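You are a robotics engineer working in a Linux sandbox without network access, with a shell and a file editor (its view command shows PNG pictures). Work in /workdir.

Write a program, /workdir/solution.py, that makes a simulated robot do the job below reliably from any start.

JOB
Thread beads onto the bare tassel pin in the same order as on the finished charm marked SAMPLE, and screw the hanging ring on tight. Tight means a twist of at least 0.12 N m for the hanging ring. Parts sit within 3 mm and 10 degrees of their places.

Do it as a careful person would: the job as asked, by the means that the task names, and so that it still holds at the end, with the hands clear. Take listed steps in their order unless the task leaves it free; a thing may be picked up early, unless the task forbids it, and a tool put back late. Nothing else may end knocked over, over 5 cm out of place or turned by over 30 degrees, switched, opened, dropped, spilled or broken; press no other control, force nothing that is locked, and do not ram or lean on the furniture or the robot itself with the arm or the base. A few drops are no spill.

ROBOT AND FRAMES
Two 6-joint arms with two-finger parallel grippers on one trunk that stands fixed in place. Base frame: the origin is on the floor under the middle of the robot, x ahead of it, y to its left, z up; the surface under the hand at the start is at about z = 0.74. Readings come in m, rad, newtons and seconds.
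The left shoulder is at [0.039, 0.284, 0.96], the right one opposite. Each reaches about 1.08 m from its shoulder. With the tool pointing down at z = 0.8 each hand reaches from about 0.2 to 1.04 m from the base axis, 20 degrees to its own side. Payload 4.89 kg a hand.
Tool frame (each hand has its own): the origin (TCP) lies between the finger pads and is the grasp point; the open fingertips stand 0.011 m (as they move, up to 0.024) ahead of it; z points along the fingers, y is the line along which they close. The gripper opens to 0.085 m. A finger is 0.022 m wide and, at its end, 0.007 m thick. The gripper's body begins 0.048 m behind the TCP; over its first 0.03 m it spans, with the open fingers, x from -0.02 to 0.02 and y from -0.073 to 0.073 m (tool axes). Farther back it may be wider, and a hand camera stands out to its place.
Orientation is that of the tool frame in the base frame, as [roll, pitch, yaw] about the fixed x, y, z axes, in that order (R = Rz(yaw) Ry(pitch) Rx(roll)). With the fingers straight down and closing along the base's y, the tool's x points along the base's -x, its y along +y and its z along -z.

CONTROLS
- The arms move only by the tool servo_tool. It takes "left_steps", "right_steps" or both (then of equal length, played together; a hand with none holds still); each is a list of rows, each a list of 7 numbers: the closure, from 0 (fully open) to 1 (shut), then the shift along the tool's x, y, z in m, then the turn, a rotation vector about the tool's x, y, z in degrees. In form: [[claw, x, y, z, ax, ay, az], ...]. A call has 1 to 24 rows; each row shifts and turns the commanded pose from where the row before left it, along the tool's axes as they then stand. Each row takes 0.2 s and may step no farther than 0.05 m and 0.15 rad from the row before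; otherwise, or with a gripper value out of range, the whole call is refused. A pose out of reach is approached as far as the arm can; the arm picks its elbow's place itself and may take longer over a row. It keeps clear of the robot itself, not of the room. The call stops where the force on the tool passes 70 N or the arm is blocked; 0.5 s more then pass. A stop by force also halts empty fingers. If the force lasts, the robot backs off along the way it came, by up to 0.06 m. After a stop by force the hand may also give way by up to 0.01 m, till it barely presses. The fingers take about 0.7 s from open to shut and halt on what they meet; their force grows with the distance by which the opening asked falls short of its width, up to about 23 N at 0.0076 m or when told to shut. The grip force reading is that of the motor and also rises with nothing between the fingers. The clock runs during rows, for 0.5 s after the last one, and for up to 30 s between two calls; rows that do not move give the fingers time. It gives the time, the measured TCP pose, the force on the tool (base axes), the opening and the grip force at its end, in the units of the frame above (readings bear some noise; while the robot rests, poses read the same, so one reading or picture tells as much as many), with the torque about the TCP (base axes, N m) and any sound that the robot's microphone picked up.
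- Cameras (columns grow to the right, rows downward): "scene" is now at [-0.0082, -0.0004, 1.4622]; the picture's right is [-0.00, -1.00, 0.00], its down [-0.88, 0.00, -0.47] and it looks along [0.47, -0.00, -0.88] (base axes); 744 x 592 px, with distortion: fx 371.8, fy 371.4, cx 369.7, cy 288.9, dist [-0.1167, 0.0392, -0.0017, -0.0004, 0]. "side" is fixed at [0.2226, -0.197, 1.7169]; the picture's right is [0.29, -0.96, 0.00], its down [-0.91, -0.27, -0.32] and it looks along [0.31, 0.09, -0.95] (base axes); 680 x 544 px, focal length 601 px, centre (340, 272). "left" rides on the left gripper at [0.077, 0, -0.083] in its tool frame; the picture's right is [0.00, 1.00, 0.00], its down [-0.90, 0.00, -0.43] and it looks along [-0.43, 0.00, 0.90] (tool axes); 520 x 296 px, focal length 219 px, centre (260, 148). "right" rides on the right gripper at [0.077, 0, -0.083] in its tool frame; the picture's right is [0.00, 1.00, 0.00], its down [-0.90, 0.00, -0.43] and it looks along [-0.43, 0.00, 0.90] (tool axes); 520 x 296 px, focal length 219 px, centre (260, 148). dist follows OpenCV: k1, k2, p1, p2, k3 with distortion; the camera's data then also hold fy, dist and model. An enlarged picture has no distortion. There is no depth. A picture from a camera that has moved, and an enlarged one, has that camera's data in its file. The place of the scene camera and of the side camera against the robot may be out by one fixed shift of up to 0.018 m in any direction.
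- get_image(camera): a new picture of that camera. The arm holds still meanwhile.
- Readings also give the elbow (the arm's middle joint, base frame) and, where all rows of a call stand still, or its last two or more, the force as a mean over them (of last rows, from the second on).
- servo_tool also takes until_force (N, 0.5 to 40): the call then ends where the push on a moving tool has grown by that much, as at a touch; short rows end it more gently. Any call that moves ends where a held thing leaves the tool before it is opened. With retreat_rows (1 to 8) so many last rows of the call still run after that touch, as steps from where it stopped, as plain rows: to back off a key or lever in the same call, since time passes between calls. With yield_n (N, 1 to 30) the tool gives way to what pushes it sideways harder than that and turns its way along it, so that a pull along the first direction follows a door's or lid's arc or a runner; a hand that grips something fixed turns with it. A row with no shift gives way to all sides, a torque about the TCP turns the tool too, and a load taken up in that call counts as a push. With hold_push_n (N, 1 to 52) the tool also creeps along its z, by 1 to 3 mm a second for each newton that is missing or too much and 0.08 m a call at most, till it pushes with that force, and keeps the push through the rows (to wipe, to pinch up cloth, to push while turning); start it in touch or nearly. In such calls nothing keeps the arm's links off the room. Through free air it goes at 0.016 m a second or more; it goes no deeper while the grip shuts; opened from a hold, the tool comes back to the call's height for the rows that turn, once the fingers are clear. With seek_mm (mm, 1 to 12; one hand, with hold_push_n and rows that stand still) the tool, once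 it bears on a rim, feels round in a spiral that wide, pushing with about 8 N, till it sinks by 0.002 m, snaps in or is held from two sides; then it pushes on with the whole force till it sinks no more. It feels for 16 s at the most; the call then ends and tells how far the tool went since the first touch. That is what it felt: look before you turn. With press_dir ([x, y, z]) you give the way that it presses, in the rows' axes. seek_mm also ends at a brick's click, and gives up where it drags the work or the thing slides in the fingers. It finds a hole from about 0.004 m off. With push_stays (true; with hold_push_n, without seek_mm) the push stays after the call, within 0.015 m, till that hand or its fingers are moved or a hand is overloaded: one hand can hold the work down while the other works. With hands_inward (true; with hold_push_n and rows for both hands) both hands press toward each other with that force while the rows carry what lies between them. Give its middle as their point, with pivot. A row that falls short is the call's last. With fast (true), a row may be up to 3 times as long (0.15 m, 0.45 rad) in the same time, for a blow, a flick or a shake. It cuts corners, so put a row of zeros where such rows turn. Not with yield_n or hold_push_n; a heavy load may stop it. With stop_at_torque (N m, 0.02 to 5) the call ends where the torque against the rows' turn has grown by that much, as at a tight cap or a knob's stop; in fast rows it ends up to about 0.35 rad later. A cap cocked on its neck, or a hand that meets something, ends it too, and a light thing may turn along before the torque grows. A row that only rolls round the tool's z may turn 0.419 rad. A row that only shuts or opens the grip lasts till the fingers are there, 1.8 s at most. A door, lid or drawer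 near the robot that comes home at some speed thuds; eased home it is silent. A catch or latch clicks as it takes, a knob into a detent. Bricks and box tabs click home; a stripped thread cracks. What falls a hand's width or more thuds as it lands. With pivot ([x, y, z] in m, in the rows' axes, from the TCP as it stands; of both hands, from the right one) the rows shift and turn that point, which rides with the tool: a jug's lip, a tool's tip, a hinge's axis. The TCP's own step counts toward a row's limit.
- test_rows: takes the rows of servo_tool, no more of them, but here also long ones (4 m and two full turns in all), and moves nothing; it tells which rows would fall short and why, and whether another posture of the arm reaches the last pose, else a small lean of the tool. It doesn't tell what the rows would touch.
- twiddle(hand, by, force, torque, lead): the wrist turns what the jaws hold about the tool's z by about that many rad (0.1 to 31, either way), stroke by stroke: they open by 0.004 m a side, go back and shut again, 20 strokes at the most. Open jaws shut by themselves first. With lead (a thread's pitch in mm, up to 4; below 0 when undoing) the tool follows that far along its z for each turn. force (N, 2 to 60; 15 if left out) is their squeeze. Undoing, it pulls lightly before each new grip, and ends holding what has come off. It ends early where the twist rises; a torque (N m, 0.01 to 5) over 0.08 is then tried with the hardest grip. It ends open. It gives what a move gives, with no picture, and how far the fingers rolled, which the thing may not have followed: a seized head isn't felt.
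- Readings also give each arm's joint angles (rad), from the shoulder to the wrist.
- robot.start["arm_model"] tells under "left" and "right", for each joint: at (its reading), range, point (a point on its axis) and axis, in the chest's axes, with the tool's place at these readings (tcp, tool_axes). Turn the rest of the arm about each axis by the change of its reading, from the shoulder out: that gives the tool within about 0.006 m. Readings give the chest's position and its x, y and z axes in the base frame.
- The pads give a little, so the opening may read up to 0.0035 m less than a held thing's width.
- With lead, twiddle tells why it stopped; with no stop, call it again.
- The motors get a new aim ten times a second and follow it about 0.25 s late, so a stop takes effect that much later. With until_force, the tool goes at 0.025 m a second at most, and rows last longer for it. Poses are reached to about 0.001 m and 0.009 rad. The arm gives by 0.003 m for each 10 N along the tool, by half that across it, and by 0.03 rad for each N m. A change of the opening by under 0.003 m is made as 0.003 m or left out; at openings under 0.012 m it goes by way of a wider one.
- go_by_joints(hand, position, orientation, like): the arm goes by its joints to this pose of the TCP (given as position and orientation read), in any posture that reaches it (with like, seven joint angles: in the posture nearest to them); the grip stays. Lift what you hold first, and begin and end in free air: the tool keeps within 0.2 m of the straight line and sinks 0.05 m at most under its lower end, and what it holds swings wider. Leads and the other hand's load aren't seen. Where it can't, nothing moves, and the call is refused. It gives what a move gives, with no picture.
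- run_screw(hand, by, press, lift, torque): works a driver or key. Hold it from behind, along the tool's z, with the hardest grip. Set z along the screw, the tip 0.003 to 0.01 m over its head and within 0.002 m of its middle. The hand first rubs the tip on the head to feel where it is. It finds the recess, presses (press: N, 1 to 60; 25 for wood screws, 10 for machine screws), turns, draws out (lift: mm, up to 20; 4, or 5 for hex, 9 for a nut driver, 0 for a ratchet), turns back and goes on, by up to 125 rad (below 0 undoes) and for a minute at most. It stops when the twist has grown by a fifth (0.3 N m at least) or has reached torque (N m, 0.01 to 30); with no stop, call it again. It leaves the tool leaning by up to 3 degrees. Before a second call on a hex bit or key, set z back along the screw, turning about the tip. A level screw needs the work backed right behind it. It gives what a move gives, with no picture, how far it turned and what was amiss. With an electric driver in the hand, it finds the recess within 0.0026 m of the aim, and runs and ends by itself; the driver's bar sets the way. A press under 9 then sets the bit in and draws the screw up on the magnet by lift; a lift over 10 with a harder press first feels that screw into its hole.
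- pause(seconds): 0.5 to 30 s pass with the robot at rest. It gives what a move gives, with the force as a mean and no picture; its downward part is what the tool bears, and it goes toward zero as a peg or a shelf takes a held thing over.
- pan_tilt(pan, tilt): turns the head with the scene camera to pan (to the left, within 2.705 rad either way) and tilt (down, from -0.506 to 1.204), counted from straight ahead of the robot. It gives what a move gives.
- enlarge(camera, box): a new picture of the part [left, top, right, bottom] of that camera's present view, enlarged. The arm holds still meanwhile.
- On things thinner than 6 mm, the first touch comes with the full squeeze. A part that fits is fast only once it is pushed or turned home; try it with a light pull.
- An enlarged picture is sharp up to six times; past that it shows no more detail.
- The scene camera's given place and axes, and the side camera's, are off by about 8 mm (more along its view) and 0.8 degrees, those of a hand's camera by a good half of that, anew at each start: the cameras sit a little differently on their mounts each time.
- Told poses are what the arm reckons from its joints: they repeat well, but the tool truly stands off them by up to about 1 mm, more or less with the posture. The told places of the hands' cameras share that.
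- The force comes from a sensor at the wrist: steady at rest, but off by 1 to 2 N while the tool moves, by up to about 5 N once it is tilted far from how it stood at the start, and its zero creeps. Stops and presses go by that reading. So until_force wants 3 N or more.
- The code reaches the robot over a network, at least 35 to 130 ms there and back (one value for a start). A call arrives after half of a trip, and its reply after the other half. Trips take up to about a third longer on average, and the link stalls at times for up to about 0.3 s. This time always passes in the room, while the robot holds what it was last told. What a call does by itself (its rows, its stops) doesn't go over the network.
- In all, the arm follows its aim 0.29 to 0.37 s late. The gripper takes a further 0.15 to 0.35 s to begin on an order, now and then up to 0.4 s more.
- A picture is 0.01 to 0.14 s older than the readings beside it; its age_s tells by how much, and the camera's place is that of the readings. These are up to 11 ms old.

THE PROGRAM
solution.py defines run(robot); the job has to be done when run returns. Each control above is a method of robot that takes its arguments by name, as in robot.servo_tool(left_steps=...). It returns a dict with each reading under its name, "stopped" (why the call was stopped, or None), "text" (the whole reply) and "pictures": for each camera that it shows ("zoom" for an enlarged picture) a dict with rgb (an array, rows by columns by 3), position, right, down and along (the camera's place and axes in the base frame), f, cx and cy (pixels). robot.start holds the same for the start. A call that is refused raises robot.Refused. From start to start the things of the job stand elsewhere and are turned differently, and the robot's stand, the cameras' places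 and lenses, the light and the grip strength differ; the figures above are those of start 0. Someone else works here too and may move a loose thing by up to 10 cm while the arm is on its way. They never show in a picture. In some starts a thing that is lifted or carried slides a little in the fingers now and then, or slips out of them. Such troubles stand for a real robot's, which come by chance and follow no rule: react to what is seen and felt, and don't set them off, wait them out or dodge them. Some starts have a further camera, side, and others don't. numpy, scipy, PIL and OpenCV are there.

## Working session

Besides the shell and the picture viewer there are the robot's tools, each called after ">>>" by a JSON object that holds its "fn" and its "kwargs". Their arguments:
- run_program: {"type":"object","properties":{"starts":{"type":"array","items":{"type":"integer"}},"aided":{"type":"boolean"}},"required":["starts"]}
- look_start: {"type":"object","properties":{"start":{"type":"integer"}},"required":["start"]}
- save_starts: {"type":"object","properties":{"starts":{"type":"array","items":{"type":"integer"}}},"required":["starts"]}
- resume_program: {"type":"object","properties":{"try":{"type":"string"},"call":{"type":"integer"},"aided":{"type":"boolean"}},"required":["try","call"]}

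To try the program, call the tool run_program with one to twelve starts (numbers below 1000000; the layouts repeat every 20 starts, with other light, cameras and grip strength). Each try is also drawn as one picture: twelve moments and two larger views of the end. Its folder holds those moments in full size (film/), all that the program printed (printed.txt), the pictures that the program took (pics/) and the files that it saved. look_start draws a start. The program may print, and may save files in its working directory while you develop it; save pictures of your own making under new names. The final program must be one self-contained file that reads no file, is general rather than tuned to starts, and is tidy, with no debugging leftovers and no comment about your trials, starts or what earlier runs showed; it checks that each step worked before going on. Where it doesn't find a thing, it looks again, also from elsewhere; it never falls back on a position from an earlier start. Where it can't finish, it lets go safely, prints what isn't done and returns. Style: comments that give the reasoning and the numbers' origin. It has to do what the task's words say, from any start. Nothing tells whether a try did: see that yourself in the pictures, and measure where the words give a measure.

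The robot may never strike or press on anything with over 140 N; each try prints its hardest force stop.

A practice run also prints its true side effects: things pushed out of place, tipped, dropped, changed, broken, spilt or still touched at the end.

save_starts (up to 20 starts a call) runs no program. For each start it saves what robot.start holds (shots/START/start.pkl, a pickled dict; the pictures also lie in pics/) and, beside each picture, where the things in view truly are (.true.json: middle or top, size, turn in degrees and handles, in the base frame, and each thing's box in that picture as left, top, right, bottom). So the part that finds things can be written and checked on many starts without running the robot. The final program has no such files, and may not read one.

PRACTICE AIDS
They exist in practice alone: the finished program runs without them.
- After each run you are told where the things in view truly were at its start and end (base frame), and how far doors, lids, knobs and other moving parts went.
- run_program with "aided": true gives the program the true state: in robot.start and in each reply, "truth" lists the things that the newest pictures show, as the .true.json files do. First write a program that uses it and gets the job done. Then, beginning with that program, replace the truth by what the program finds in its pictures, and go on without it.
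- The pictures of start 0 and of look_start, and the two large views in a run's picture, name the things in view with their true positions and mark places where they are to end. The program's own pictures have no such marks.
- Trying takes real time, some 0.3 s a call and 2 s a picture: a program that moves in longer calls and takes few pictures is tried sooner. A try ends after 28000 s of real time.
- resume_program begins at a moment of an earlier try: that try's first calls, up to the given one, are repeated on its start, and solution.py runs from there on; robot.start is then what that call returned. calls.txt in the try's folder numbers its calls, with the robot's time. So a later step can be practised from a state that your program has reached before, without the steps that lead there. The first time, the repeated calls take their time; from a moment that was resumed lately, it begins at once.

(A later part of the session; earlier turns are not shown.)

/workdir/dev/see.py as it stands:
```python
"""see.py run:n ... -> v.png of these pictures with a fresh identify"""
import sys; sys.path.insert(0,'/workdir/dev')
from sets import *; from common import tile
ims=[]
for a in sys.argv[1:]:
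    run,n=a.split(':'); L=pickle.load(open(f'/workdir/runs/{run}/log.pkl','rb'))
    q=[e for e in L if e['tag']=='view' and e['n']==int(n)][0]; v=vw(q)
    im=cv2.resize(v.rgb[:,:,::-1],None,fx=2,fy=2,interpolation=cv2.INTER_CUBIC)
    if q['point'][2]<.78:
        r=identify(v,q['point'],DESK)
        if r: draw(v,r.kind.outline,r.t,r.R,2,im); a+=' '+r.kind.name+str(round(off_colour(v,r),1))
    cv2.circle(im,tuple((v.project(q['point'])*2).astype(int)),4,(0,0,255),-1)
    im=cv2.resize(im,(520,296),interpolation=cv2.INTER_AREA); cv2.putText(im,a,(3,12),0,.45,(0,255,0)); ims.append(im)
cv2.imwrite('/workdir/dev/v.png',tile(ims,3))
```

>>> {"fn": "run_program", "kwargs": {"starts": [180,181,182,184,185,186,187,189,191,193,194,195], "aided": true}}

```text
start 180: the program ran to its end; ended at 503 s after 329 calls; force stops 0; side effects: none; picture: runs/041_start180/film.png
truly, at the start (base frame, m): gold spacer bead middle [0.332, 0.024, 0.744], turned 106.0 degrees; red barrel bead middle [0.232, -0.222, 0.749], turned 159.0 degrees; long amber bead middle [0.344, -0.104, 0.755], turned -123.0 degrees; black disc bead middle [0.294, -0.096, 0.744], turned 155.0 degrees; rose quartz bead middle [0.243, -0.102, 0.75], turned -45.0 degrees; white disc bead middle [0.557, -0.137, 0.744], turned -44.0 degrees; green jade bead middle [0.432, 0.132, 0.747], turned -100.0 degrees; gold spacer bead middle [0.49, -0.181, 0.744], turned -105.0 degrees; hanging ring middle [0.322, -0.162, 0.757], turned 96.0 degrees; finished charm middle [0.498, 0.06, 0.885], turned -90.0 degrees; rubber band tin middle [0.473, 0.29, 0.761], turned -93.0 degrees; paper clip box middle [0.378, 0.29, 0.76], turned -86.0 degrees; tassel pin middle [0.438, -0.11, 0.871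], turned -90.0 degrees
truly, at the end (base frame, m): gold spacer bead middle [0.438, -0.109, 0.965], turned 41.0 degrees; red barrel bead middle [0.438, -0.11, 0.87], turned -130.0 degrees; long amber bead middle [0.438, -0.11, 0.894], turned -126.0 degrees; black disc bead middle [0.438, -0.109, 0.913], turned 142.0 degrees; rose quartz bead middle [0.438, -0.109, 0.928], turned -74.0 degrees; white disc bead middle [0.438, -0.11, 0.942], turned -43.0 degrees; green jade bead middle [0.438, -0.109, 0.954], turned -141.0 degrees; gold spacer bead middle [0.437, -0.11, 0.856], turned -98.0 degrees; hanging ring middle [0.438, -0.11, 0.987], turned 44.0 degrees
The sample, from the bottom: gold spacer, red barrel, long amber, black disc, rose quartz, white disc, green jade, gold spacer
Trying again: the gold spacer was not seen where it had been.
The ring took 4.1 turns, and a twist of 0.23 N m.
Done.
calls 329 pics 97 real 880 sim 503

start 181: the program ran to its end; ended at 488 s after 324 calls; force stops 0; side effects: none; picture: runs/041_start181/film.png
truly, at the start (base frame, m): gold spacer bead middle [0.488, -0.288, 0.744], turned -83.0 degrees; red barrel bead middle [0.503, -0.236, 0.749], turned 68.0 degrees; long amber bead middle [0.592, -0.397, 0.755], turned 22.0 degrees; black disc bead middle [0.601, -0.098, 0.744], turned -92.0 degrees; rose quartz bead middle [0.748, 0.002, 0.75], turned 92.0 degrees; white disc bead middle [0.759, -0.061, 0.744], turned -18.0 degrees; green jade bead middle [0.648, 0.049, 0.747], turned -152.0 degrees; gold spacer bead middle [0.56, -0.084, 0.744], turned 160.0 degrees; hanging ring middle [0.688, -0.396, 0.757], turned -29.0 degrees; finished charm middle [0.748, 0.11, 0.885], turned -90.0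 degrees; purple amethyst bead middle [0.646, -0.315, 0.756], turned 90.0 degrees; blue barrel bead middle [0.584, -0.252, 0.755], turned 90.0 degrees; tassel pin middle [0.688, -0.06, 0.871], turned -90.0 degrees; bead board middle [0.648, -0.255, 0.743], turned -90.0 degrees; staple box middle [0.533, 0.34, 0.759], turned -95.0 degrees; paper clip box middle [0.628, 0.34, 0.76], turned -86.0 degrees
truly, at the end (base frame, m): gold spacer bead middle [0.688, -0.06, 0.856], turned -99.0 degrees; red barrel bead middle [0.688, -0.06, 0.87], turned 87.0 degrees; long amber bead middle [0.688, -0.06, 0.894], turned 110.0 degrees; black disc bead middle [0.688, -0.06, 0.913], turned -97.0 degrees; rose quartz bead middle [0.688, -0.06, 0.928], turned 106.0 degrees; white disc bead middle [0.688, -0.06, 0.942], turned -19.0 degrees; green jade bead middle [0.688, -0.059, 0.954], turned -171.0 degrees; gold spacer bead middle [0.688, -0.059, 0.965], turned 151.0 degrees; hanging ring middle [0.688, -0.06, 0.987], turned -52.0 degrees
The sample, from the bottom: gold spacer, red barrel, long amber, black disc, rose quartz, white disc, green jade, gold spacer
The ring took 4.1 turns, and a twist of 0.22 N m.
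Done.
calls 324 pics 96 real 810 sim 488

start 182: the program ran to its end; ended at 533 s after 334 calls; force stops 0; side effects: none; picture: runs/041_start182/film.png
truly, at the start (base frame, m): gold spacer bead middle [0.625, 0.035, 0.744], turned -53.0 degrees; red barrel bead middle [0.436, -0.2, 0.749], turned -178.0 degrees; long amber bead middle [0.766, -0.349, 0.755], turned -77.0 degrees; black disc bead middle [0.485, -0.369, 0.744], turned -38.0 degrees; rose quartz bead middle [0.592, -0.144, 0.756], turned 175.0 degrees; white disc bead middle [0.707, -0.426, 0.744], turned 124.0 degrees; green jade bead middle [0.453, 0.104, 0.747], turned -121.0 degrees; gold spacer bead middle [0.547, -0.02, 0.744], turned -1.0 degrees; hanging ring middle [0.472, -0.087, 0.757], turned 2.0 degrees; finished charm middle [0.698, 0.11, 0.885], turned -90.0 degrees; purple amethyst bead middle [0.625, -0.292, 0.756], turned 87.0 degrees; blue barrel bead middle [0.566, -0.226, 0.755], turned 87.0 degrees; bead board middle [0.63, -0.232, 0.743], turned -93.0 degrees; tassel pin middle [0.638, -0.06, 0.871], turned -90.0 degrees
truly, at the end (base frame, m): gold spacer bead middle [0.638, -0.059, 0.965], turned -84.0 degrees; red barrel bead middle [0.639, -0.06, 0.87], turned -174.0 degrees; long amber bead middle [0.637, -0.06, 0.894], turned -59.0 degrees; black disc bead middle [0.638, -0.06, 0.913], turned -12.0 degrees; rose quartz bead middle [0.638, -0.06, 0.928], turned 180.0 degrees; white disc bead middle [0.638, -0.06, 0.942], turned 162.0 degrees; green jade bead middle [0.638, -0.059, 0.954], turned -170.0 degrees; gold spacer bead middle [0.638, -0.059, 0.856], turned 3.0 degrees; hanging ring middle [0.638, -0.06, 0.987], turned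 -41.0 degrees
The sample, from the bottom: gold spacer, red barrel, long amber, black disc, rose quartz, white disc, green jade, gold spacer
The ring took 4.1 turns, and a twist of 0.20 N m.
Done.
calls 334 pics 101 real 915 sim 533

start 184: the program ran to its end; ended at 738 s after 532 calls; force stops 0; side effects: none; picture: runs/041_start184/film.png
truly, at the start (base frame, m): gold spacer bead middle [0.64, -0.245, 0.75], turned 11.0 degrees; red barrel bead middle [0.525, -0.399, 0.749], turned -15.0 degrees; long amber bead middle [0.625, 0.024, 0.755], turned -156.0 degrees; black disc bead middle [0.698, -0.16, 0.748], turned 92.0 degrees; rose quartz bead middle [0.765, -0.162, 0.75], turned -173.0 degrees; white disc bead middle [0.497, -0.274, 0.748], turned -87.0 degrees; green jade bead middle [0.487, -0.008, 0.747], turned -179.0 degrees; gold spacer bead middle [0.742, -0.04, 0.744], turned -9.0 degrees; hanging ring middle [0.538, 0.112, 0.757], turned 65.0 degrees; finished charm middle [0.748, 0.11, 0.885], turned -90.0 degrees; purple amethyst bead middle [0.598, -0.317, 0.756], turned 92.0 degrees; bead board middle [0.598, -0.256, 0.743], turned -88.0 degrees; blue barrel bead middle [0.534, -0.256, 0.755], turned 92.0 degrees; paper clip box middle [0.628, 0.34, 0.76], turned -86.0 degrees; staple box middle [0.533, 0.34, 0.759], turned -95.0 degrees; rubber band tin middle [0.723, 0.34, 0.761], turned -93.0 degrees
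truly, at the end (base frame, m): gold spacer bead middle [0.688, -0.06, 0.856], turned -6.0 degrees; red barrel bead middle [0.688, -0.06, 0.87], turned 74.0 degrees; long amber bead middle [0.688, -0.06, 0.894], turned -172.0 degrees; black disc bead middle [0.688, -0.06, 0.913], turned 103.0 degrees; rose quartz bead middle [0.689, -0.06, 0.928], turned -172.0 degrees; white disc bead middle [0.688, -0.06, 0.942], turned 158.0 degrees; green jade bead middle [0.688, -0.06, 0.954], turned -172.0 degrees; gold spacer bead middle [0.688, -0.06, 0.965], turned -32.0 degrees; hanging ring middle [0.688, -0.06, 0.987], turned 23.0 degrees
The sample, from the bottom: gold spacer, red barrel, long amber, black disc, rose quartz, white disc, green jade, gold spacer
Trying again: the fingers got no proper hold of the gold spacer.
Trying again: the gold spacer was not seen where it had been.
Trying again: the black disc was not seen where it had been.
Trying again: the black disc was not seen where it had been.
The ring took 4.1 turns, and a twist of 0.21 N m.
Done.
calls 532 pics 196 real 1187 sim 738

start 185: the program ran to its end; ended at 487 s after 318 calls; force stops 0; side effects: none; picture: runs/041_start185/film.png
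truly, at the start (base frame, m): gold spacer bead middle [0.515, -0.056, 0.744], turned -137.0 degrees; red barrel bead middle [0.699, -0.245, 0.749], turned -111.0 degrees; long amber bead middle [0.661, -0.02, 0.755], turned -19.0 degrees; black disc bead middle [0.503, -0.252, 0.75], turned -115.0 degrees; rose quartz bead middle [0.598, -0.248, 0.756], turned 35.0 degrees; white disc bead middle [0.416, -0.072, 0.744], turned -111.0 degrees; green jade bead middle [0.558, 0.156, 0.747], turned -130.0 degrees; gold spacer bead middle [0.521, 0.053, 0.744], turned -41.0 degrees; hanging ring middle [0.552, -0.228, 0.763], turned -51.0 degrees; finished charm middle [0.648, 0.11, 0.885], turned -90.0 degrees; rubber band tin middle [0.623, 0.34, 0.761], turned -93.0 degrees; paper clip box middle [0.528, 0.34, 0.76], turned -86.0 degrees; tassel pin middle [0.588, -0.06, 0.871], turned -90.0 degrees; purple amethyst bead middle [0.53, -0.329, 0.756], turned 94.0 degrees; blue barrel bead middle [0.464, -0.27, 0.755], turned 94.0 degrees; staple box middle [0.433, 0.34, 0.759], turned -95.0 degrees
truly, at the end (base frame, m): gold spacer bead middle [0.588, -0.06, 0.965], turned -141.0 degrees; red barrel bead middle [0.588, -0.06, 0.87], turned -101.0 degrees; long amber bead middle [0.588, -0.059, 0.894], turned -24.0 degrees; black disc bead middle [0.588, -0.059, 0.913], turned -103.0 degrees; rose quartz bead middle [0.588, -0.059, 0.928], turned 55.0 degrees; white disc bead middle [0.588, -0.06, 0.942], turned -121.0 degrees; green jade bead middle [0.588, -0.06, 0.954], turned 174.0 degrees; gold spacer bead middle [0.588, -0.06, 0.856], turned -24.0 degrees; hanging ring middle [0.588, -0.06, 0.987], turned -72.0 degrees
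The sample, from the bottom: gold spacer, red barrel, long amber, black disc, rose quartz, white disc, green jade, gold spacer
The ring took 4.1 turns, and a twist of 0.20 N m.
Done.
calls 318 pics 92 real 871 sim 487

start 186: the program ran to its end; ended at 628 s after 446 calls; force stops 0; side effects: none; picture: runs/041_start186/film.png
truly, at the start (base frame, m): gold spacer bead middle [0.299, -0.209, 0.744], turned -152.0 degrees; red barrel bead middle [0.621, -0.038, 0.749], turned 161.0 degrees; long amber bead middle [0.527, -0.425, 0.755], turned 88.0 degrees; black disc bead middle [0.585, -0.302, 0.744], turned -118.0 degrees; rose quartz bead middle [0.302, -0.104, 0.75], turned -165.0 degrees; white disc bead middle [0.412, -0.066, 0.744], turned 166.0 degrees; green jade bead middle [0.648, -0.091, 0.747], turned -80.0 degrees; gold spacer bead middle [0.394, 0.008, 0.744], turned 82.0 degrees; hanging ring middle [0.412, -0.386, 0.757], turned 172.0 degrees; finished charm middle [0.548, 0.11, 0.885], turned -90.0 degrees; tassel pin middle [0.488, -0.06, 0.871], turned -90.0 degrees; bead board middle [0.448, -0.255, 0.743], turned -90.0 degrees; purple amethyst bead middle [0.446, -0.315, 0.756], turned 90.0 degrees; blue barrel bead middle [0.384, -0.252, 0.755], turned 90.0 degrees
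truly, at the end (base frame, m): gold spacer bead middle [0.488, -0.06, 0.856], turned -103.0 degrees; red barrel bead middle [0.488, -0.06, 0.87], turned -164.0 degrees; long amber bead middle [0.488, -0.06, 0.894], turned 168.0 degrees; black disc bead middle [0.488, -0.06, 0.913], turned -86.0 degrees; rose quartz bead middle [0.488, -0.059, 0.928], turned 163.0 degrees; white disc bead middle [0.488, -0.059, 0.942], turned 143.0 degrees; green jade bead middle [0.488, -0.059, 0.954], turned -85.0 degrees; gold spacer bead middle [0.488, -0.059, 0.965], turned 58.0 degrees; hanging ring middle [0.488, -0.06, 0.987], turned 177.0 degrees
The sample, from the bottom: gold spacer, red barrel, long amber, black disc, rose quartz, white disc, green jade, gold spacer
Trying again: the fingers got no proper hold of the gold spacer.
Trying again: the gold spacer was not seen where it had been.
The ring took 4.1 turns, and a twist of 0.20 N m.
Done.
calls 446 pics 109 real 1245 sim 628

start 187: the program ran to its end; ended at 483 s after 316 calls; force stops 0; side effects: none; picture: runs/041_start187/film.png
truly, at the start (base frame, m): gold spacer bead middle [0.619, 0.0, 0.744], turned -43.0 degrees; red barrel bead middle [0.678, -0.145, 0.75], turned -174.0 degrees; long amber bead middle [0.806, -0.174, 0.755], turned 20.0 degrees; black disc bead middle [0.652, 0.049, 0.744], turned -10.0 degrees; rose quartz bead middle [0.628, -0.245, 0.756], turned -124.0 degrees; white disc bead middle [0.601, -0.174, 0.75], turned -29.0 degrees; green jade bead middle [0.556, 0.114, 0.747], turned 135.0 degrees; gold spacer bead middle [0.538, 0.008, 0.744], turned -145.0 degrees; hanging ring middle [0.609, -0.093, 0.757], turned 149.0 degrees; finished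 charm middle [0.748, 0.11, 0.885], turned -90.0 degrees; blue barrel bead middle [0.549, -0.25, 0.755], turned 88.0 degrees; tassel pin middle [0.688, -0.06, 0.871], turned -90.0 degrees; purple amethyst bead middle [0.609, -0.315, 0.756], turned 88.0 degrees; bead board middle [0.613, -0.255, 0.743], turned -92.0 degrees; staple box middle [0.533, 0.34, 0.759], turned -95.0 degrees; paper clip box middle [0.628, 0.34, 0.76], turned -86.0 degrees
truly, at the end (base frame, m): gold spacer bead middle [0.688, -0.059, 0.965], turned -70.0 degrees; red barrel bead middle [0.687, -0.06, 0.87], turned -12.0 degrees; long amber bead middle [0.687, -0.06, 0.894], turned 37.0 degrees; black disc bead middle [0.688, -0.06, 0.913], turned -25.0 degrees; rose quartz bead middle [0.688, -0.06, 0.928], turned -90.0 degrees; white disc bead middle [0.687, -0.06, 0.942], turned -23.0 degrees; green jade bead middle [0.688, -0.06, 0.954], turned 112.0 degrees; gold spacer bead middle [0.688, -0.06, 0.856], turned -141.0 degrees; hanging ring middle [0.688, -0.06, 0.987], turned 89.0 degrees
The sample, from the bottom: gold spacer, red barrel, long amber, black disc, rose quartz, white disc, green jade, gold spacer
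The ring took 4.1 turns, and a twist of 0.21 N m.
Done.
calls 316 pics 91 real 872 sim 483

start 189: the program ran to its end; ended at 552 s after 332 calls; force stops 0; side effects: none; picture: runs/041_start189/film.png
truly, at the start (base frame, m): gold spacer bead middle [0.45, 0.015, 0.744], turned -100.0 degrees; red barrel bead middle [0.704, -0.145, 0.749], turned 101.0 degrees; long amber bead middle [0.519, -0.4, 0.755], turned -173.0 degrees; black disc bead middle [0.688, 0.002, 0.744], turned -2.0 degrees; rose quartz bead middle [0.675, -0.088, 0.75], turned 36.0 degrees; white disc bead middle [0.551, 0.056, 0.744], turned -87.0 degrees; green jade bead middle [0.393, -0.211, 0.747], turned 121.0 degrees; gold spacer bead middle [0.521, -0.019, 0.744], turned 17.0 degrees; hanging ring middle [0.725, -0.322, 0.757], turned 100.0 degrees; finished charm middle [0.648, 0.11, 0.885], turned -90.0 degrees; tassel pin middle [0.588, -0.06, 0.871], turned -90.0 degrees; purple amethyst bead middle [0.546, -0.315, 0.756], turned 90.0 degrees; blue barrel bead middle [0.484, -0.252, 0.755], turned 90.0 degrees; bead board middle [0.548, -0.255, 0.743], turned -90.0 degrees
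truly, at the end (base frame, m): gold spacer bead middle [0.588, -0.06, 0.856], turned -132.0 degrees; red barrel bead middle [0.588, -0.06, 0.87], turned 79.0 degrees; long amber bead middle [0.588, -0.06, 0.894], turned -88.0 degrees; black disc bead middle [0.588, -0.06, 0.913], turned -25.0 degrees; rose quartz bead middle [0.587, -0.06, 0.928], turned 33.0 degrees; white disc bead middle [0.588, -0.059, 0.942], turned -101.0 degrees; green jade bead middle [0.588, -0.06, 0.954], turned 134.0 degrees; gold spacer bead middle [0.588, -0.059, 0.965], turned -11.0 degrees; hanging ring middle [0.588, -0.06, 0.987], turned 99.0 degrees
The sample, from the bottom: gold spacer, red barrel, long amber, black disc, rose quartz, white disc, green jade, gold spacer
The ring took 4.1 turns, and a twist of 0.21 N m.
Done.
calls 332 pics 100 real 905 sim 552

start 191: the program ran to its end; ended at 500 s after 332 calls; force stops 0; side effects: none; picture: runs/041_start191/film.png
truly, at the start (base frame, m): gold spacer bead middle [0.406, -0.051, 0.744], turned -75.0 degrees; red barrel bead middle [0.566, -0.178, 0.755], turned 161.0 degrees; long amber bead middle [0.507, -0.434, 0.755], turned 112.0 degrees; black disc bead middle [0.646, -0.12, 0.744], turned -40.0 degrees; rose quartz bead middle [0.391, -0.443, 0.75], turned 166.0 degrees; white disc bead middle [0.627, -0.055, 0.744], turned -154.0 degrees; green jade bead middle [0.439, 0.002, 0.747], turned -115.0 degrees; gold spacer bead middle [0.43, 0.164, 0.744], turned 95.0 degrees; hanging ring middle [0.555, -0.244, 0.763], turned 158.0 degrees; finished charm middle [0.598, 0.11, 0.885], turned -90.0 degrees; tassel pin middle [0.538, -0.06, 0.871], turned -90.0 degrees; purple amethyst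 bead middle [0.496, -0.316, 0.756], turned 90.0 degrees; blue barrel bead middle [0.434, -0.252, 0.755], turned 90.0 degrees; bead board middle [0.498, -0.255, 0.743], turned -90.0 degrees; rubber band tin middle [0.573, 0.34, 0.761], turned -93.0 degrees
truly, at the end (base frame, m): gold spacer bead middle [0.539, -0.06, 0.856], turned -61.0 degrees; red barrel bead middle [0.538, -0.061, 0.87], turned 157.0 degrees; long amber bead middle [0.538, -0.06, 0.894], turned -147.0 degrees; black disc bead middle [0.538, -0.06, 0.913], turned -41.0 degrees; rose quartz bead middle [0.537, -0.06, 0.928], turned -72.0 degrees; white disc bead middle [0.538, -0.06, 0.942], turned -150.0 degrees; green jade bead middle [0.538, -0.06, 0.954], turned -143.0 degrees; gold spacer bead middle [0.538, -0.06, 0.965], turned 55.0 degrees; hanging ring middle [0.538, -0.06, 0.987], turned 145.0 degrees
The sample, from the bottom: gold spacer, red barrel, long amber, black disc, rose quartz, white disc, green jade, gold spacer
The ring took 4.1 turns, and a twist of 0.25 N m.
Done.
calls 332 pics 105 real 908 sim 500

start 193: the program ran to its end; ended at 528 s after 342 calls; force stops 0; side effects: none; picture: runs/041_start193/film.png
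truly, at the start (base frame, m): gold spacer bead middle [0.512, -0.447, 0.744], turned 81.0 degrees; red barrel bead middle [0.323, -0.199, 0.755], turned -78.0 degrees; long amber bead middle [0.507, -0.408, 0.755], turned -91.0 degrees; black disc bead middle [0.383, -0.052, 0.744], turned -16.0 degrees; rose quartz bead middle [0.574, -0.051, 0.75], turned -106.0 degrees; white disc bead middle [0.555, -0.237, 0.744], turned -137.0 degrees; green jade bead middle [0.274, -0.081, 0.747], turned 133.0 degrees; gold spacer bead middle [0.399, 0.118, 0.744], turned 180.0 degrees; hanging ring middle [0.609, -0.142, 0.757], turned 160.0 degrees; finished charm middle [0.548, 0.11, 0.885], turned -90.0 degrees; tassel pin middle [0.488, -0.06, 0.871], turned -90.0 degrees; purple amethyst bead middle [0.419, -0.315, 0.756], turned 92.0 degrees; blue barrel bead middle [0.354, -0.254, 0.755], turned 92.0 degrees; bead board middle [0.418, -0.255, 0.743], turned -88.0 degrees
truly, at the end (base frame, m): gold spacer bead middle [0.488, -0.06, 0.965], turned 139.0 degrees; red barrel bead middle [0.488, -0.06, 0.87], turned -88.0 degrees; long amber bead middle [0.488, -0.06, 0.894], turned -65.0 degrees; black disc bead middle [0.488, -0.059, 0.913], turned 5.0 degrees; rose quartz bead middle [0.488, -0.06, 0.928], turned -105.0 degrees; white disc bead middle [0.488, -0.059, 0.942], turned -136.0 degrees; green jade bead middle [0.488, -0.059, 0.954], turned 98.0 degrees; gold spacer bead middle [0.488, -0.06, 0.856], turned 137.0 degrees; hanging ring middle [0.488, -0.06, 0.987], turned 116.0 degrees
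The sample, from the bottom: gold spacer, red barrel, long amber, black disc, rose quartz, white disc, green jade, gold spacer
The ring took 4.1 turns, and a twist of 0.21 N m.
Done.
calls 342 pics 102 real 894 sim 528

start 194: the program ran to its end; ended at 472 s after 324 calls; force stops 0; side effects: none; picture: runs/041_start194/film.png
truly, at the start (base frame, m): gold spacer bead middle [0.493, -0.171, 0.744], turned -2.0 degrees; red barrel bead middle [0.736, -0.16, 0.749], turned 108.0 degrees; long amber bead middle [0.494, -0.415, 0.755], turned 9.0 degrees; black disc bead middle [0.727, -0.367, 0.75], turned 44.0 degrees; rose quartz bead middle [0.626, -0.245, 0.756], turned 14.0 degrees; white disc bead middle [0.533, -0.108, 0.744], turned 139.0 degrees; green jade bead middle [0.608, 0.107, 0.747], turned -22.0 degrees; gold spacer bead middle [0.589, -0.004, 0.744], turned -42.0 degrees; hanging ring middle [0.597, -0.143, 0.757], turned 44.0 degrees; finished charm middle [0.748, 0.06, 0.885], turned -90.0 degrees; blue barrel bead middle [0.603, -0.301, 0.755], turned 95.0 degrees; purple amethyst bead middle [0.67, -0.358, 0.756], turned 95.0 degrees; bead board middle [0.667, -0.298, 0.743], turned -85.0 degrees; staple box middle [0.533, 0.29, 0.759], turned -95.0 degrees; tassel pin middle [0.688, -0.11, 0.871], turned -90.0 degrees
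truly, at the end (base frame, m): gold spacer bead middle [0.688, -0.109, 0.965], turned -8.0 degrees; red barrel bead middle [0.688, -0.11, 0.87], turned 134.0 degrees; long amber bead middle [0.688, -0.109, 0.894], turned 14.0 degrees; black disc bead middle [0.688, -0.11, 0.913], turned 48.0 degrees; rose quartz bead middle [0.689, -0.109, 0.928], turned 20.0 degrees; white disc bead middle [0.688, -0.11, 0.942], turned 140.0 degrees; green jade bead middle [0.688, -0.109, 0.954], turned 142.0 degrees; gold spacer bead middle [0.688, -0.11, 0.856], turned -52.0 degrees; hanging ring middle [0.688, -0.11, 0.987], turned -1.0 degrees
The sample, from the bottom: gold spacer, red barrel, long amber, black disc, rose quartz, white disc, green jade, gold spacer
Trying again: the right arm was stopped: stopped in row 6 (right hand): the held thing left the tool; the commanded pose is now the measured one.
The ring took 4.1 turns, and a twist of 0.21 N m.
Done.
calls 324 pics 94 real 840 sim 472

start 195: the program ran to its end; ended at 643 s after 562 calls; force stops 0; side effects: none; picture: runs/041_start195/film.png
truly, at the start (base frame, m): gold spacer bead middle [0.405, -0.252, 0.744], turned -133.0 degrees; red barrel bead middle [0.703, 0.015, 0.749], turned 120.0 degrees; long amber bead middle [0.665, -0.386, 0.755], turned -108.0 degrees; black disc bead middle [0.563, 0.055, 0.744], turned -25.0 degrees; rose quartz bead middle [0.513, -0.079, 0.75], turned -63.0 degrees; white disc bead middle [0.771, -0.226, 0.744], turned -162.0 degrees; green jade bead middle [0.676, -0.042, 0.747], turned 147.0 degrees; gold spacer bead middle [0.501, -0.019, 0.744], turned -62.0 degrees; hanging ring middle [0.418, -0.364, 0.757], turned -112.0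 degrees; finished charm middle [0.648, 0.11, 0.885], turned -90.0 degrees; tassel pin middle [0.588, -0.06, 0.871], turned -90.0 degrees; purple amethyst bead middle [0.546, -0.316, 0.756], turned 90.0 degrees; blue barrel bead middle [0.484, -0.252, 0.755], turned 90.0 degrees; bead board middle [0.548, -0.255, 0.743], turned -90.0 degrees; paper clip box middle [0.528, 0.34, 0.76], turned -86.0 degrees; rubber band tin middle [0.623, 0.34, 0.761], turned -93.0 degrees
truly, at the end (base frame, m): gold spacer bead middle [0.588, -0.06, 0.856], turned -124.0 degrees; red barrel bead middle [0.588, -0.06, 0.87], turned 128.0 degrees; long amber bead middle [0.598, -0.098, 0.861], turned -158.0 degrees; black disc bead middle [0.563, 0.055, 0.744], turned -25.0 degrees; rose quartz bead middle [0.513, -0.079, 0.75], turned -63.0 degrees; white disc bead middle [0.771, -0.226, 0.744], turned -162.0 degrees; green jade bead middle [0.676, -0.042, 0.747], turned 147.0 degrees; gold spacer bead middle [0.501, -0.019, 0.744], turned -62.0 degrees; hanging ring middle [0.418, -0.364, 0.757], turned -112.0 degrees
The sample, from the bottom: gold spacer, red barrel, long amber, black disc, rose quartz, white disc, green jade, gold spacer
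Trying again: the red barrel was not seen where it had been.
Trying again: the right arm was stopped: stopped in row 15 (right hand): the held thing left the tool; the commanded pose is now the measured one.
Stopped: no long amber was found on the desk.
Not done: threading the long amber bead; threading the black disc bead; threading the rose quartz bead; threading the white disc bead; threading the green jade bead; threading the gold spacer bead; putting the ring on; screwing the ring tight.
calls 562 pics 298 real 870 sim 643
```

```bash
cd /workdir; grep -v "fingers\|LINE" runs/041_start195/trace.txt | sed -n '/== grip long/,$p' | cut -c1-170 | head -30; echo; grep -v "fingers\|LINE" runs/041_start184/trace.txt | cut -c1-170 | sed -n '18,130p'
```

```text
[112 t=114] == grip long amber right lean 10 way 0.98 open 12.0 [-0.0, 0.0, 16.0] [-0.1, 0.6, 1.8, -0.0, -0.2, -1.4]
[117 t=123] held long amber [0.3, -0.0, 16.3] moved [0.4, 0.8, 0.1] turned [ 0.4  2.3 -0. ] 0.84
[117 t=123]    inspect True tilt 2/0 err [-0.5, -0.3, 0.0]
[120 t=129] STOP stopped in row 15 (right hand): the held thing left the tool; the commanded pose is now the measured one
[120 t=129] SOUND heard: thud
[120 t=129] TROUBLE in follow Trouble('the right arm was stopped: stopped in row 15 (right hand): the held thing left the tool; the commanded pose is now the measured one
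[121 t=130] entered -29.5 F [-0.6 -0.3 -0.3]
[125 t=135] settle stand_outline [588.8, -60.8, 740.0] 0.55
[126 t=135] stack ['gold ', 'red b']
[133 t=141] identify None [626.0, -86.0, 750.0] None
[140 t=148] identify None [626.0, -78.0, 750.0] None
[144 t=154] identify None [592.0, -572.0, 750.0] None
[145 t=154] identify None [628.0, -574.0, 750.0] None
[146 t=154] identify None [500.0, -572.0, 750.0] None
[147 t=154] identify None [542.0, -572.0, 750.0] None
[148 t=154] identify None [664.0, -572.0, 750.0] None
[158 t=173] identify None [626.0, -572.0, 750.0] None
[159 t=173] identify None [716.0, -574.0, 750.0] None
[160 t=173] identify None [678.0, -574.0, 750.0] None
[164 t=179] identify None [560.0, -574.0, 750.0] None
[165 t=179] identify None [538.0, -574.0, 750.0] None
[166 t=179] identify None [488.0, -574.0, 750.0] None
[173 t=188] identify None [842.0, -134.0, 750.0] None
[190 t=204] identify None [832.0, -570.0, 750.0] None
[191 t=204] identify None [794.0, -572.0, 750.0] None
[192 t=204] identify None [720.0, -572.0, 750.0] None
[193 t=204] identify None [756.0, -572.0, 750.0] None
[194 t=204] identify None [690.0, -572.0, 750.0] None
[195 t=204] identify None [616.0, -572.0, 750.0] None
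[196 t=204] identify None [638.0, -570.0, 750.0] None

[39 t=21] identify white disc [494.0, -274.0, 750.0] tilt 24/23 err [-0.3, -1.2, -0.3]
[44 t=31] identify gold spacer [640.6, -246.6, 750.5] tilt 0/0 err [0.7, -0.9, 0.4]
[44 t=31] == grip gold spacer right lean 0 way 1.0 open 12.0 [0.0, 0.0, 21.0] [0.1, 0.6, 1.8, 0.0, 0.0, -1.3]
[55 t=47] identify None [640.7, -245.9, 750.4] None
[56 t=47] identify None [640.7, -245.9, 750.4] None
[56 t=47] TROUBLE in reach_for Trouble('the gold spacer was not seen where it had been')
[60 t=50] identify red barrel [524.0, -400.0, 750.0] tilt 0/0 err [0.7, -1.2, 0.0]
[61 t=50] identify gold spacer [560.0, -198.0, 750.0] tilt 0/0 err [1.9, -1.7, 0.5]
[62 t=50] identify None [724.0, -92.0, 750.0] None
[66 t=57] identify gold spacer [561.9, -198.7, 750.5] tilt 0/0 err [1.2, -1.4, 0.4]
[66 t=57] == grip gold spacer right lean 0 way 1.0 open 12.0 [0.0, 0.0, 21.0] [0.2, 0.5, 2.0, 0.0, 0.0, -2.0]
[72 t=68] held gold spacer [-0.5, 0.1, 19.8] moved [-0.5, -0.6, -0.0] turned [ 0.7  0.6 -0.1] 0.96
[72 t=68]    inspect True tilt 1/1 err [0.5, -0.7, -0.6]
[76 t=72] tip [689.0, -60.8, 977.0] moved [1.7, -0.3] 0.57 0
[79 t=73] held gold spacer [-0.5, 0.0, 19.7] moved [-0.0, -0.0, -0.0] turned [0.1 0.1 0. ] 0.9
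[79 t=73]    inspect True tilt 0/1 err [0.4, -1.6, -0.3]
[80 t=77] entered 7.5 F [1.2 0.2 0.3]
[80 t=77] entered 7.5 F [1.2 0.2 0.3]
[81 t=80] entered 66.4 F [0.4 1.2 0. ]
[84 t=83] identify gold spacer [689.0, -60.8, 856.0] tilt 0/0 err [1.7, -1.4, 0.0]
[89 t=88] identify None [562.0, -566.0, 750.0] None
[90 t=88] identify red barrel [525.7, -400.2, 749.0] tilt 0/0 err [-0.8, -1.0, 0.1]
[90 t=88] == grip red barrel right lean 10 way 0.98 open 12.0 [-0.0, -0.0, 18.3] [-0.2, 0.4, 2.2, -0.1, -0.1, -0.9]
[96 t=100] held red barrel [0.2, 0.0, 18.2] moved [-0.0, -0.0, -0.0] turned [ 0.1  2.2 -0.1] 0.84
[96 t=100]    inspect True tilt 2/0 err [-0.7, -1.0, 0.1]
[100 t=107] tip [688.8, -60.3, 977.0] moved [-0.2, 0.5] 0.77 0
[103 t=108] held red barrel [0.3, 0.1, 17.9] moved [0.0, 0.0, -0.3] turned [ 0.1 -0.7 -0.1] 0.85
[103 t=108]    inspect True tilt 1/2 err [1.7, -1.1, 0.3]
[104 t=112] entered 9.1 F [ 0.2  0.3 -0.1]
[104 t=112] entered 9.1 F [ 0.2  0.3 -0.1]
[105 t=115] entered 67.3 F [-0.3  1.1  0.3]
[108 t=118] identify red barrel [688.8, -60.3, 869.5] tilt 0/0 err [0.6, -0.9, -0.4]
[112 t=120] identify long amber [626.0, 18.0, 750.0] tilt 0/0 err [2.5, -2.1, 0.0]
[117 t=126] identify green jade [490.0, -10.0, 750.0] tilt 1/0 err [0.4, -0.8, 0.1]
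[118 t=126] identify long amber [627.5, 21.9, 755.0] tilt 1/0 err [0.0, -1.1, 0.0]
[118 t=126] == grip long amber right lean 0 way 1.0 open 12.0 [0.0, 0.0, 16.0] [0.5, 0.8, 1.5, 0.0, 0.0, -0.9]
[123 t=137] held long amber [0.4, 0.1, 16.3] moved [0.4, -0.1, 0.0] turned [ 0.6  1.3 -0.1] 0.85
[123 t=137]    inspect True tilt 1/0 err [0.1, -1.5, 0.0]
[127 t=141] tip [688.6, -61.0, 977.0] moved [-0.3, -0.7] 0.88 0
[130 t=142] held long amber [0.4, 0.0, 16.3] moved [-0.0, -0.0, -0.0] turned [-0.1  0.1  0.1] 0.7
[130 t=142]    inspect True tilt 0/1 err [-0.2, -1.6, 0.2]
[131 t=146] entered 8.7 F [0.3 1.4 0.8]
[131 t=146] entered 8.7 F [0.3 1.4 0.8]
[132 t=149] entered 72.6 F [1.  1.6 0.7]
[135 t=153] identify long amber [688.6, -61.0, 893.5] tilt 0/0 err [1.0, -1.3, -0.4]
[141 t=164] identify gold spacer [742.0, -46.0, 750.0] tilt 0/0 err [1.2, 0.4, 0.6]
[142 t=164] identify None [726.0, -76.0, 750.0] None
[143 t=164] identify white disc [698.5, -162.7, 747.7] tilt 21/22 err [202.6, 113.1, -0.3]
[143 t=164] TROUBLE in reach_for Trouble('the black disc was not seen where it had been')
[150 t=175] identify None [728.0, -86.0, 750.0] None
[160 t=190] identify hanging ring [540.0, 110.0, 750.0] tilt 0/0 err [1.7, -0.5, 0.2]
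[164 t=194] identify None [726.0, -84.0, 750.0] None
[165 t=194] identify None [784.0, 82.0, 750.0] None
[166 t=194] identify None [784.0, 136.0, 750.0] None
[179 t=216] identify None [784.0, 138.0, 750.0] None
[186 t=224] identify None [788.0, 90.0, 750.0] None
[208 t=249] identify None [784.0, 94.0, 750.0] None
[223 t=267] identify rose quartz [766.0, -162.0, 750.0] tilt 0/0 err [1.5, -0.1, 0.1]
[224 t=267] identify black disc [696.0, -160.0, 750.0] tilt 21/19 err [0.7, -0.7, -0.3]
[225 t=267] identify None [648.0, -58.0, 750.0] None
[231 t=280] identify gold spacer [738.0, -48.0, 750.0] tilt 0/0 err [0.9, 1.2, 0.6]
[232 t=280] identify gold spacer [742.9, -38.8, 744.6] tilt 0/0 err [1.0, 0.9, 0.5]
[233 t=280] identify white disc [699.7, -160.7, 747.7] tilt 23/22 err [202.3, 113.8, -0.4]
[233 t=280] TROUBLE in reach_for Trouble('the black disc was not seen where it had been')
[237 t=289] identify purple amethyst [596.0, -320.0, 750.0] tilt 0/0 err [0.8, 0.3, 0.0]
[241 t=291] identify None [942.0, -128.0, 750.0] None
[242 t=291] identify None [942.0, -100.0, 750.0] None
[246 t=297] identify blue barrel [534.0, -258.0, 750.0] tilt 0/0 err [1.0, 0.9, 0.0]
[247 t=297] identify green jade [488.0, -8.0, 750.0] tilt 0/0 err [1.8, 1.0, 0.0]
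[253 t=307] identify None [688.0, -574.0, 750.0] None
[254 t=307] identify None [672.0, -574.0, 750.0] None
[258 t=314] identify hanging ring [540.0, 112.0, 750.0] tilt 0/0 err [2.9, 0.1, 0.2]
[262 t=319] identify white disc [494.0, -274.0, 750.0] tilt 23/22 err [0.6, -0.8, -0.3]
[269 t=328] identify None [542.0, -574.0, 750.0] None
[270 t=328] identify None [604.0, -574.0, 750.0] None
[271 t=328] identify None [676.0, -574.0, 750.0] None
[272 t=328] identify None [652.0, -574.0, 750.0] None
[273 t=328] identify None [720.0, -574.0, 750.0] None
[274 t=328] identify None [496.0, -574.0, 750.0] None
[275 t=328] identify None [754.0, -574.0, 750.0] None
[279 t=340] identify None [880.0, -574.0, 750.0] None
[280 t=340] identify None [848.0, -574.0, 750.0] None
[281 t=340] identify None [660.0, -574.0, 750.0] None
[297 t=358] identify None [786.0, 88.0, 750.0] None
[298 t=358] identify None [784.0, 136.0, 750.0] None
[305 t=368] identify None [942.0, 172.0, 750.0] None
[306 t=368] identify None [784.0, 136.0, 750.0] None
[307 t=368] identify None [940.0, 128.0, 750.0] None
[314 t=378] identify rose quartz [764.0, -162.0, 750.0] tilt 0/0 err [0.4, -1.7, 0.1]
[315 t=378] identify black disc [696.0, -162.0, 750.0] tilt 21/19 err [0.2, -1.8, -0.3]
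[319 t=384] identify None [696.0, -206.0, 750.0] None
[320 t=384] identify None [696.0, -248.0, 750.0] None
[321 t=384] identify None [698.0, -284.0, 750.0] None
[322 t=384] identify black disc [699.2, -161.8, 747.7] tilt 23/19 err [-1.0, -1.1, -0.4]
[322 t=384] == grip black disc right lean 30 way 0.87 open 12.0 [-6.0, 0.0, 20.0] [0.2, 1.0, 1.0, -0.5, 0.1, 0.1]
[327 t=398] held black disc [-6.5, -0.1, 20.5] moved [-0.5, 0.5, -0.3] turned [-1.1 -3.2 -0.2] 0.81
[327 t=398]    inspect True tilt 20/20 err [-0.4, -0.6, -0.4]
[331 t=404] tip [688.4, -60.4, 977.0] moved [-0.2, 0.6] 0.81 0
[334 t=405] held black disc [-6.6, -0.1, 20.9] moved [-0.1, 0.0, 0.4] turned [-1.3  2.5 -0.4] 0.8
[334 t=405]    inspect True tilt 3/2 err [0.5, -1.0, -0.2]
[335 t=409] entered 8.1 F [0.1 0.8 0.6]
[335 t=409] entered 8.1 F [0.1 0.8 0.6]
[336 t=412] entered 68.1 F [-0.2  0.4  0.2]
[339 t=415] identify black disc [688.4, -60.4, 913.0] tilt 0/0 err [0.2, -1.4, -0.1]
[343 t=419] identify gold spacer [736.0, -50.0, 750.0] tilt 0/0 err [-0.1, -0.2, 0.5]
[344 t=419] identify None [696.0, -242.0, 750.0] None
[345 t=419] identify rose quartz [765.4, -163.7, 750.1] tilt 1/0 err [0.0, -0.6, 0.2]
[345 t=419] == grip rose quartz right lean 0 way 1.0 open 12.0 [0.0, 0.0, 16.2] [0.2, 0.9, 1.3, 0.0, 0.0, 0.0]
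[350 t=430] held rose quartz [0.7, -0.0, 16.1] moved [0.5, -0.5, 0.0] turned [-0.2  1.1 -0.1] 0.76
[350 t=430]    inspect True tilt 1/0 err [-0.4, -1.2, 0.2]
[354 t=435] tip [688.3, -60.3, 977.0] moved [-0.1, 0.1] 0.8 0
[357 t=436] held rose quartz [0.7, 0.0, 15.9] moved [-0.0, 0.0, -0.2] turned [-0.3 -0.2 -0.2] 0.75
[357 t=436]    inspect True tilt 0/1 err [-0.5, -0.8, 0.5]
```

View /workdir/runs/041_start195/film.png

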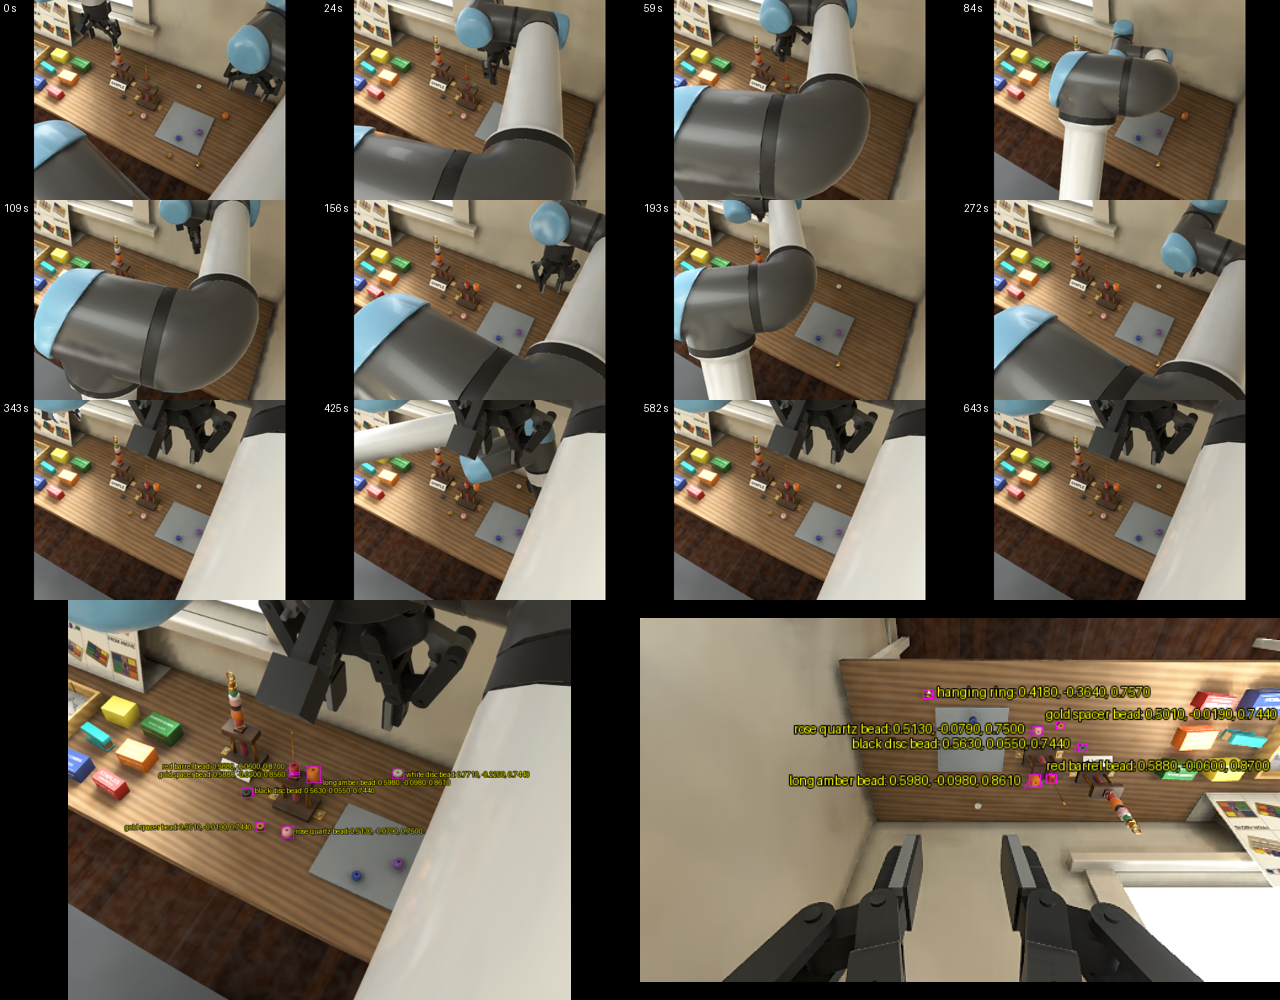

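```bash
cd /workdir; python dev/see.py 041_start184:143 041_start184:233 041_start184:322 041_start184:224 041_start184:39 041_start184:262; for s in 184 186; do grep -n -B7 -A3 "no proper hold" runs/041_start$s/trace.txt | cut -c1-180; done
```

```text
49-[40 t=29] fingers 31.0 30.9 z 1062.6 F [ 0.2  1.5 -0.7] Tz 0.0
50-[44 t=31] LINE enlarge 3.35 times; it has an f, cx and cy of its own
51-[44 t=31] identify gold spacer [640.6, -246.6, 750.5] tilt 0/0 err [0.7, -0.9, 0.4]
52-[44 t=31] == grip gold spacer right lean 0 way 1.0 open 12.0 [0.0, 0.0, 21.0] [0.1, 0.6, 1.8, 0.0, 0.0, -1.3]
53-[44 t=31] fingers 31.0 30.9 z 816.4 F [-0.4  1.6  0.6] Tz 0.01
54-[49 t=42] fingers 0 0.0 z 769.4 F [-0.5  0.5  0.7] Tz 0.01
55-[50 t=43] fingers 31.0 31.3 z 769.1 F [-0.7  0.9  0. ] Tz 0.01
56:[51 t=44] TROUBLE in pick_up Trouble('the fingers got no proper hold of the gold spacer')
57-[51 t=44] fingers 31.0 30.9 z 816.6 F [ 0.2  0.7 -1.2] Tz 0.0
58-[55 t=47] identify None [640.7, -245.9, 750.4] None
59-[56 t=47] identify None [640.7, -245.9, 750.4] None
47-[43 t=40] identify rose quartz [302.0, -102.0, 750.0] tilt 0/0 err [-1.1, 0.1, 0.3]
48-[44 t=40] LINE enlarge 3.44 times; it has an f, cx and cy of its own
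49-[44 t=40] identify gold spacer [298.6, -209.3, 744.5] tilt 0/0 err [-1.1, -0.5, 0.4]
50-[44 t=40] == grip gold spacer left lean 0 way 1.0 open 12.0 [0.0, 0.0, 21.0] [-1.0, 0.7, 1.6, 0.0, 0.0, -0.2]
51-[44 t=40] fingers 31.0 30.7 z 809.6 F [-0.5  0.   0.7] Tz 0.02
52-[49 t=51] fingers 0 0.0 z 764.0 F [-0.2  0.3  1.4] Tz 0.01
53-[50 t=52] fingers 31.0 30.7 z 763.6 F [0.2 1.1 2.3] Tz 0.0
54:[51 t=54] TROUBLE in pick_up Trouble('the fingers got no proper hold of the gold spacer')
55-[51 t=54] fingers 31.0 30.7 z 810.6 F [-0.5  0.7  0.1] Tz -0.01
56-[55 t=57] LINE enlarge 3.64 times; it has an f, cx and cy of its own
57-[55 t=57] identify rose quartz [300.9, -103.9, 750.3] tilt 1/0 err [-1.5, -0.3, 0.3]
```

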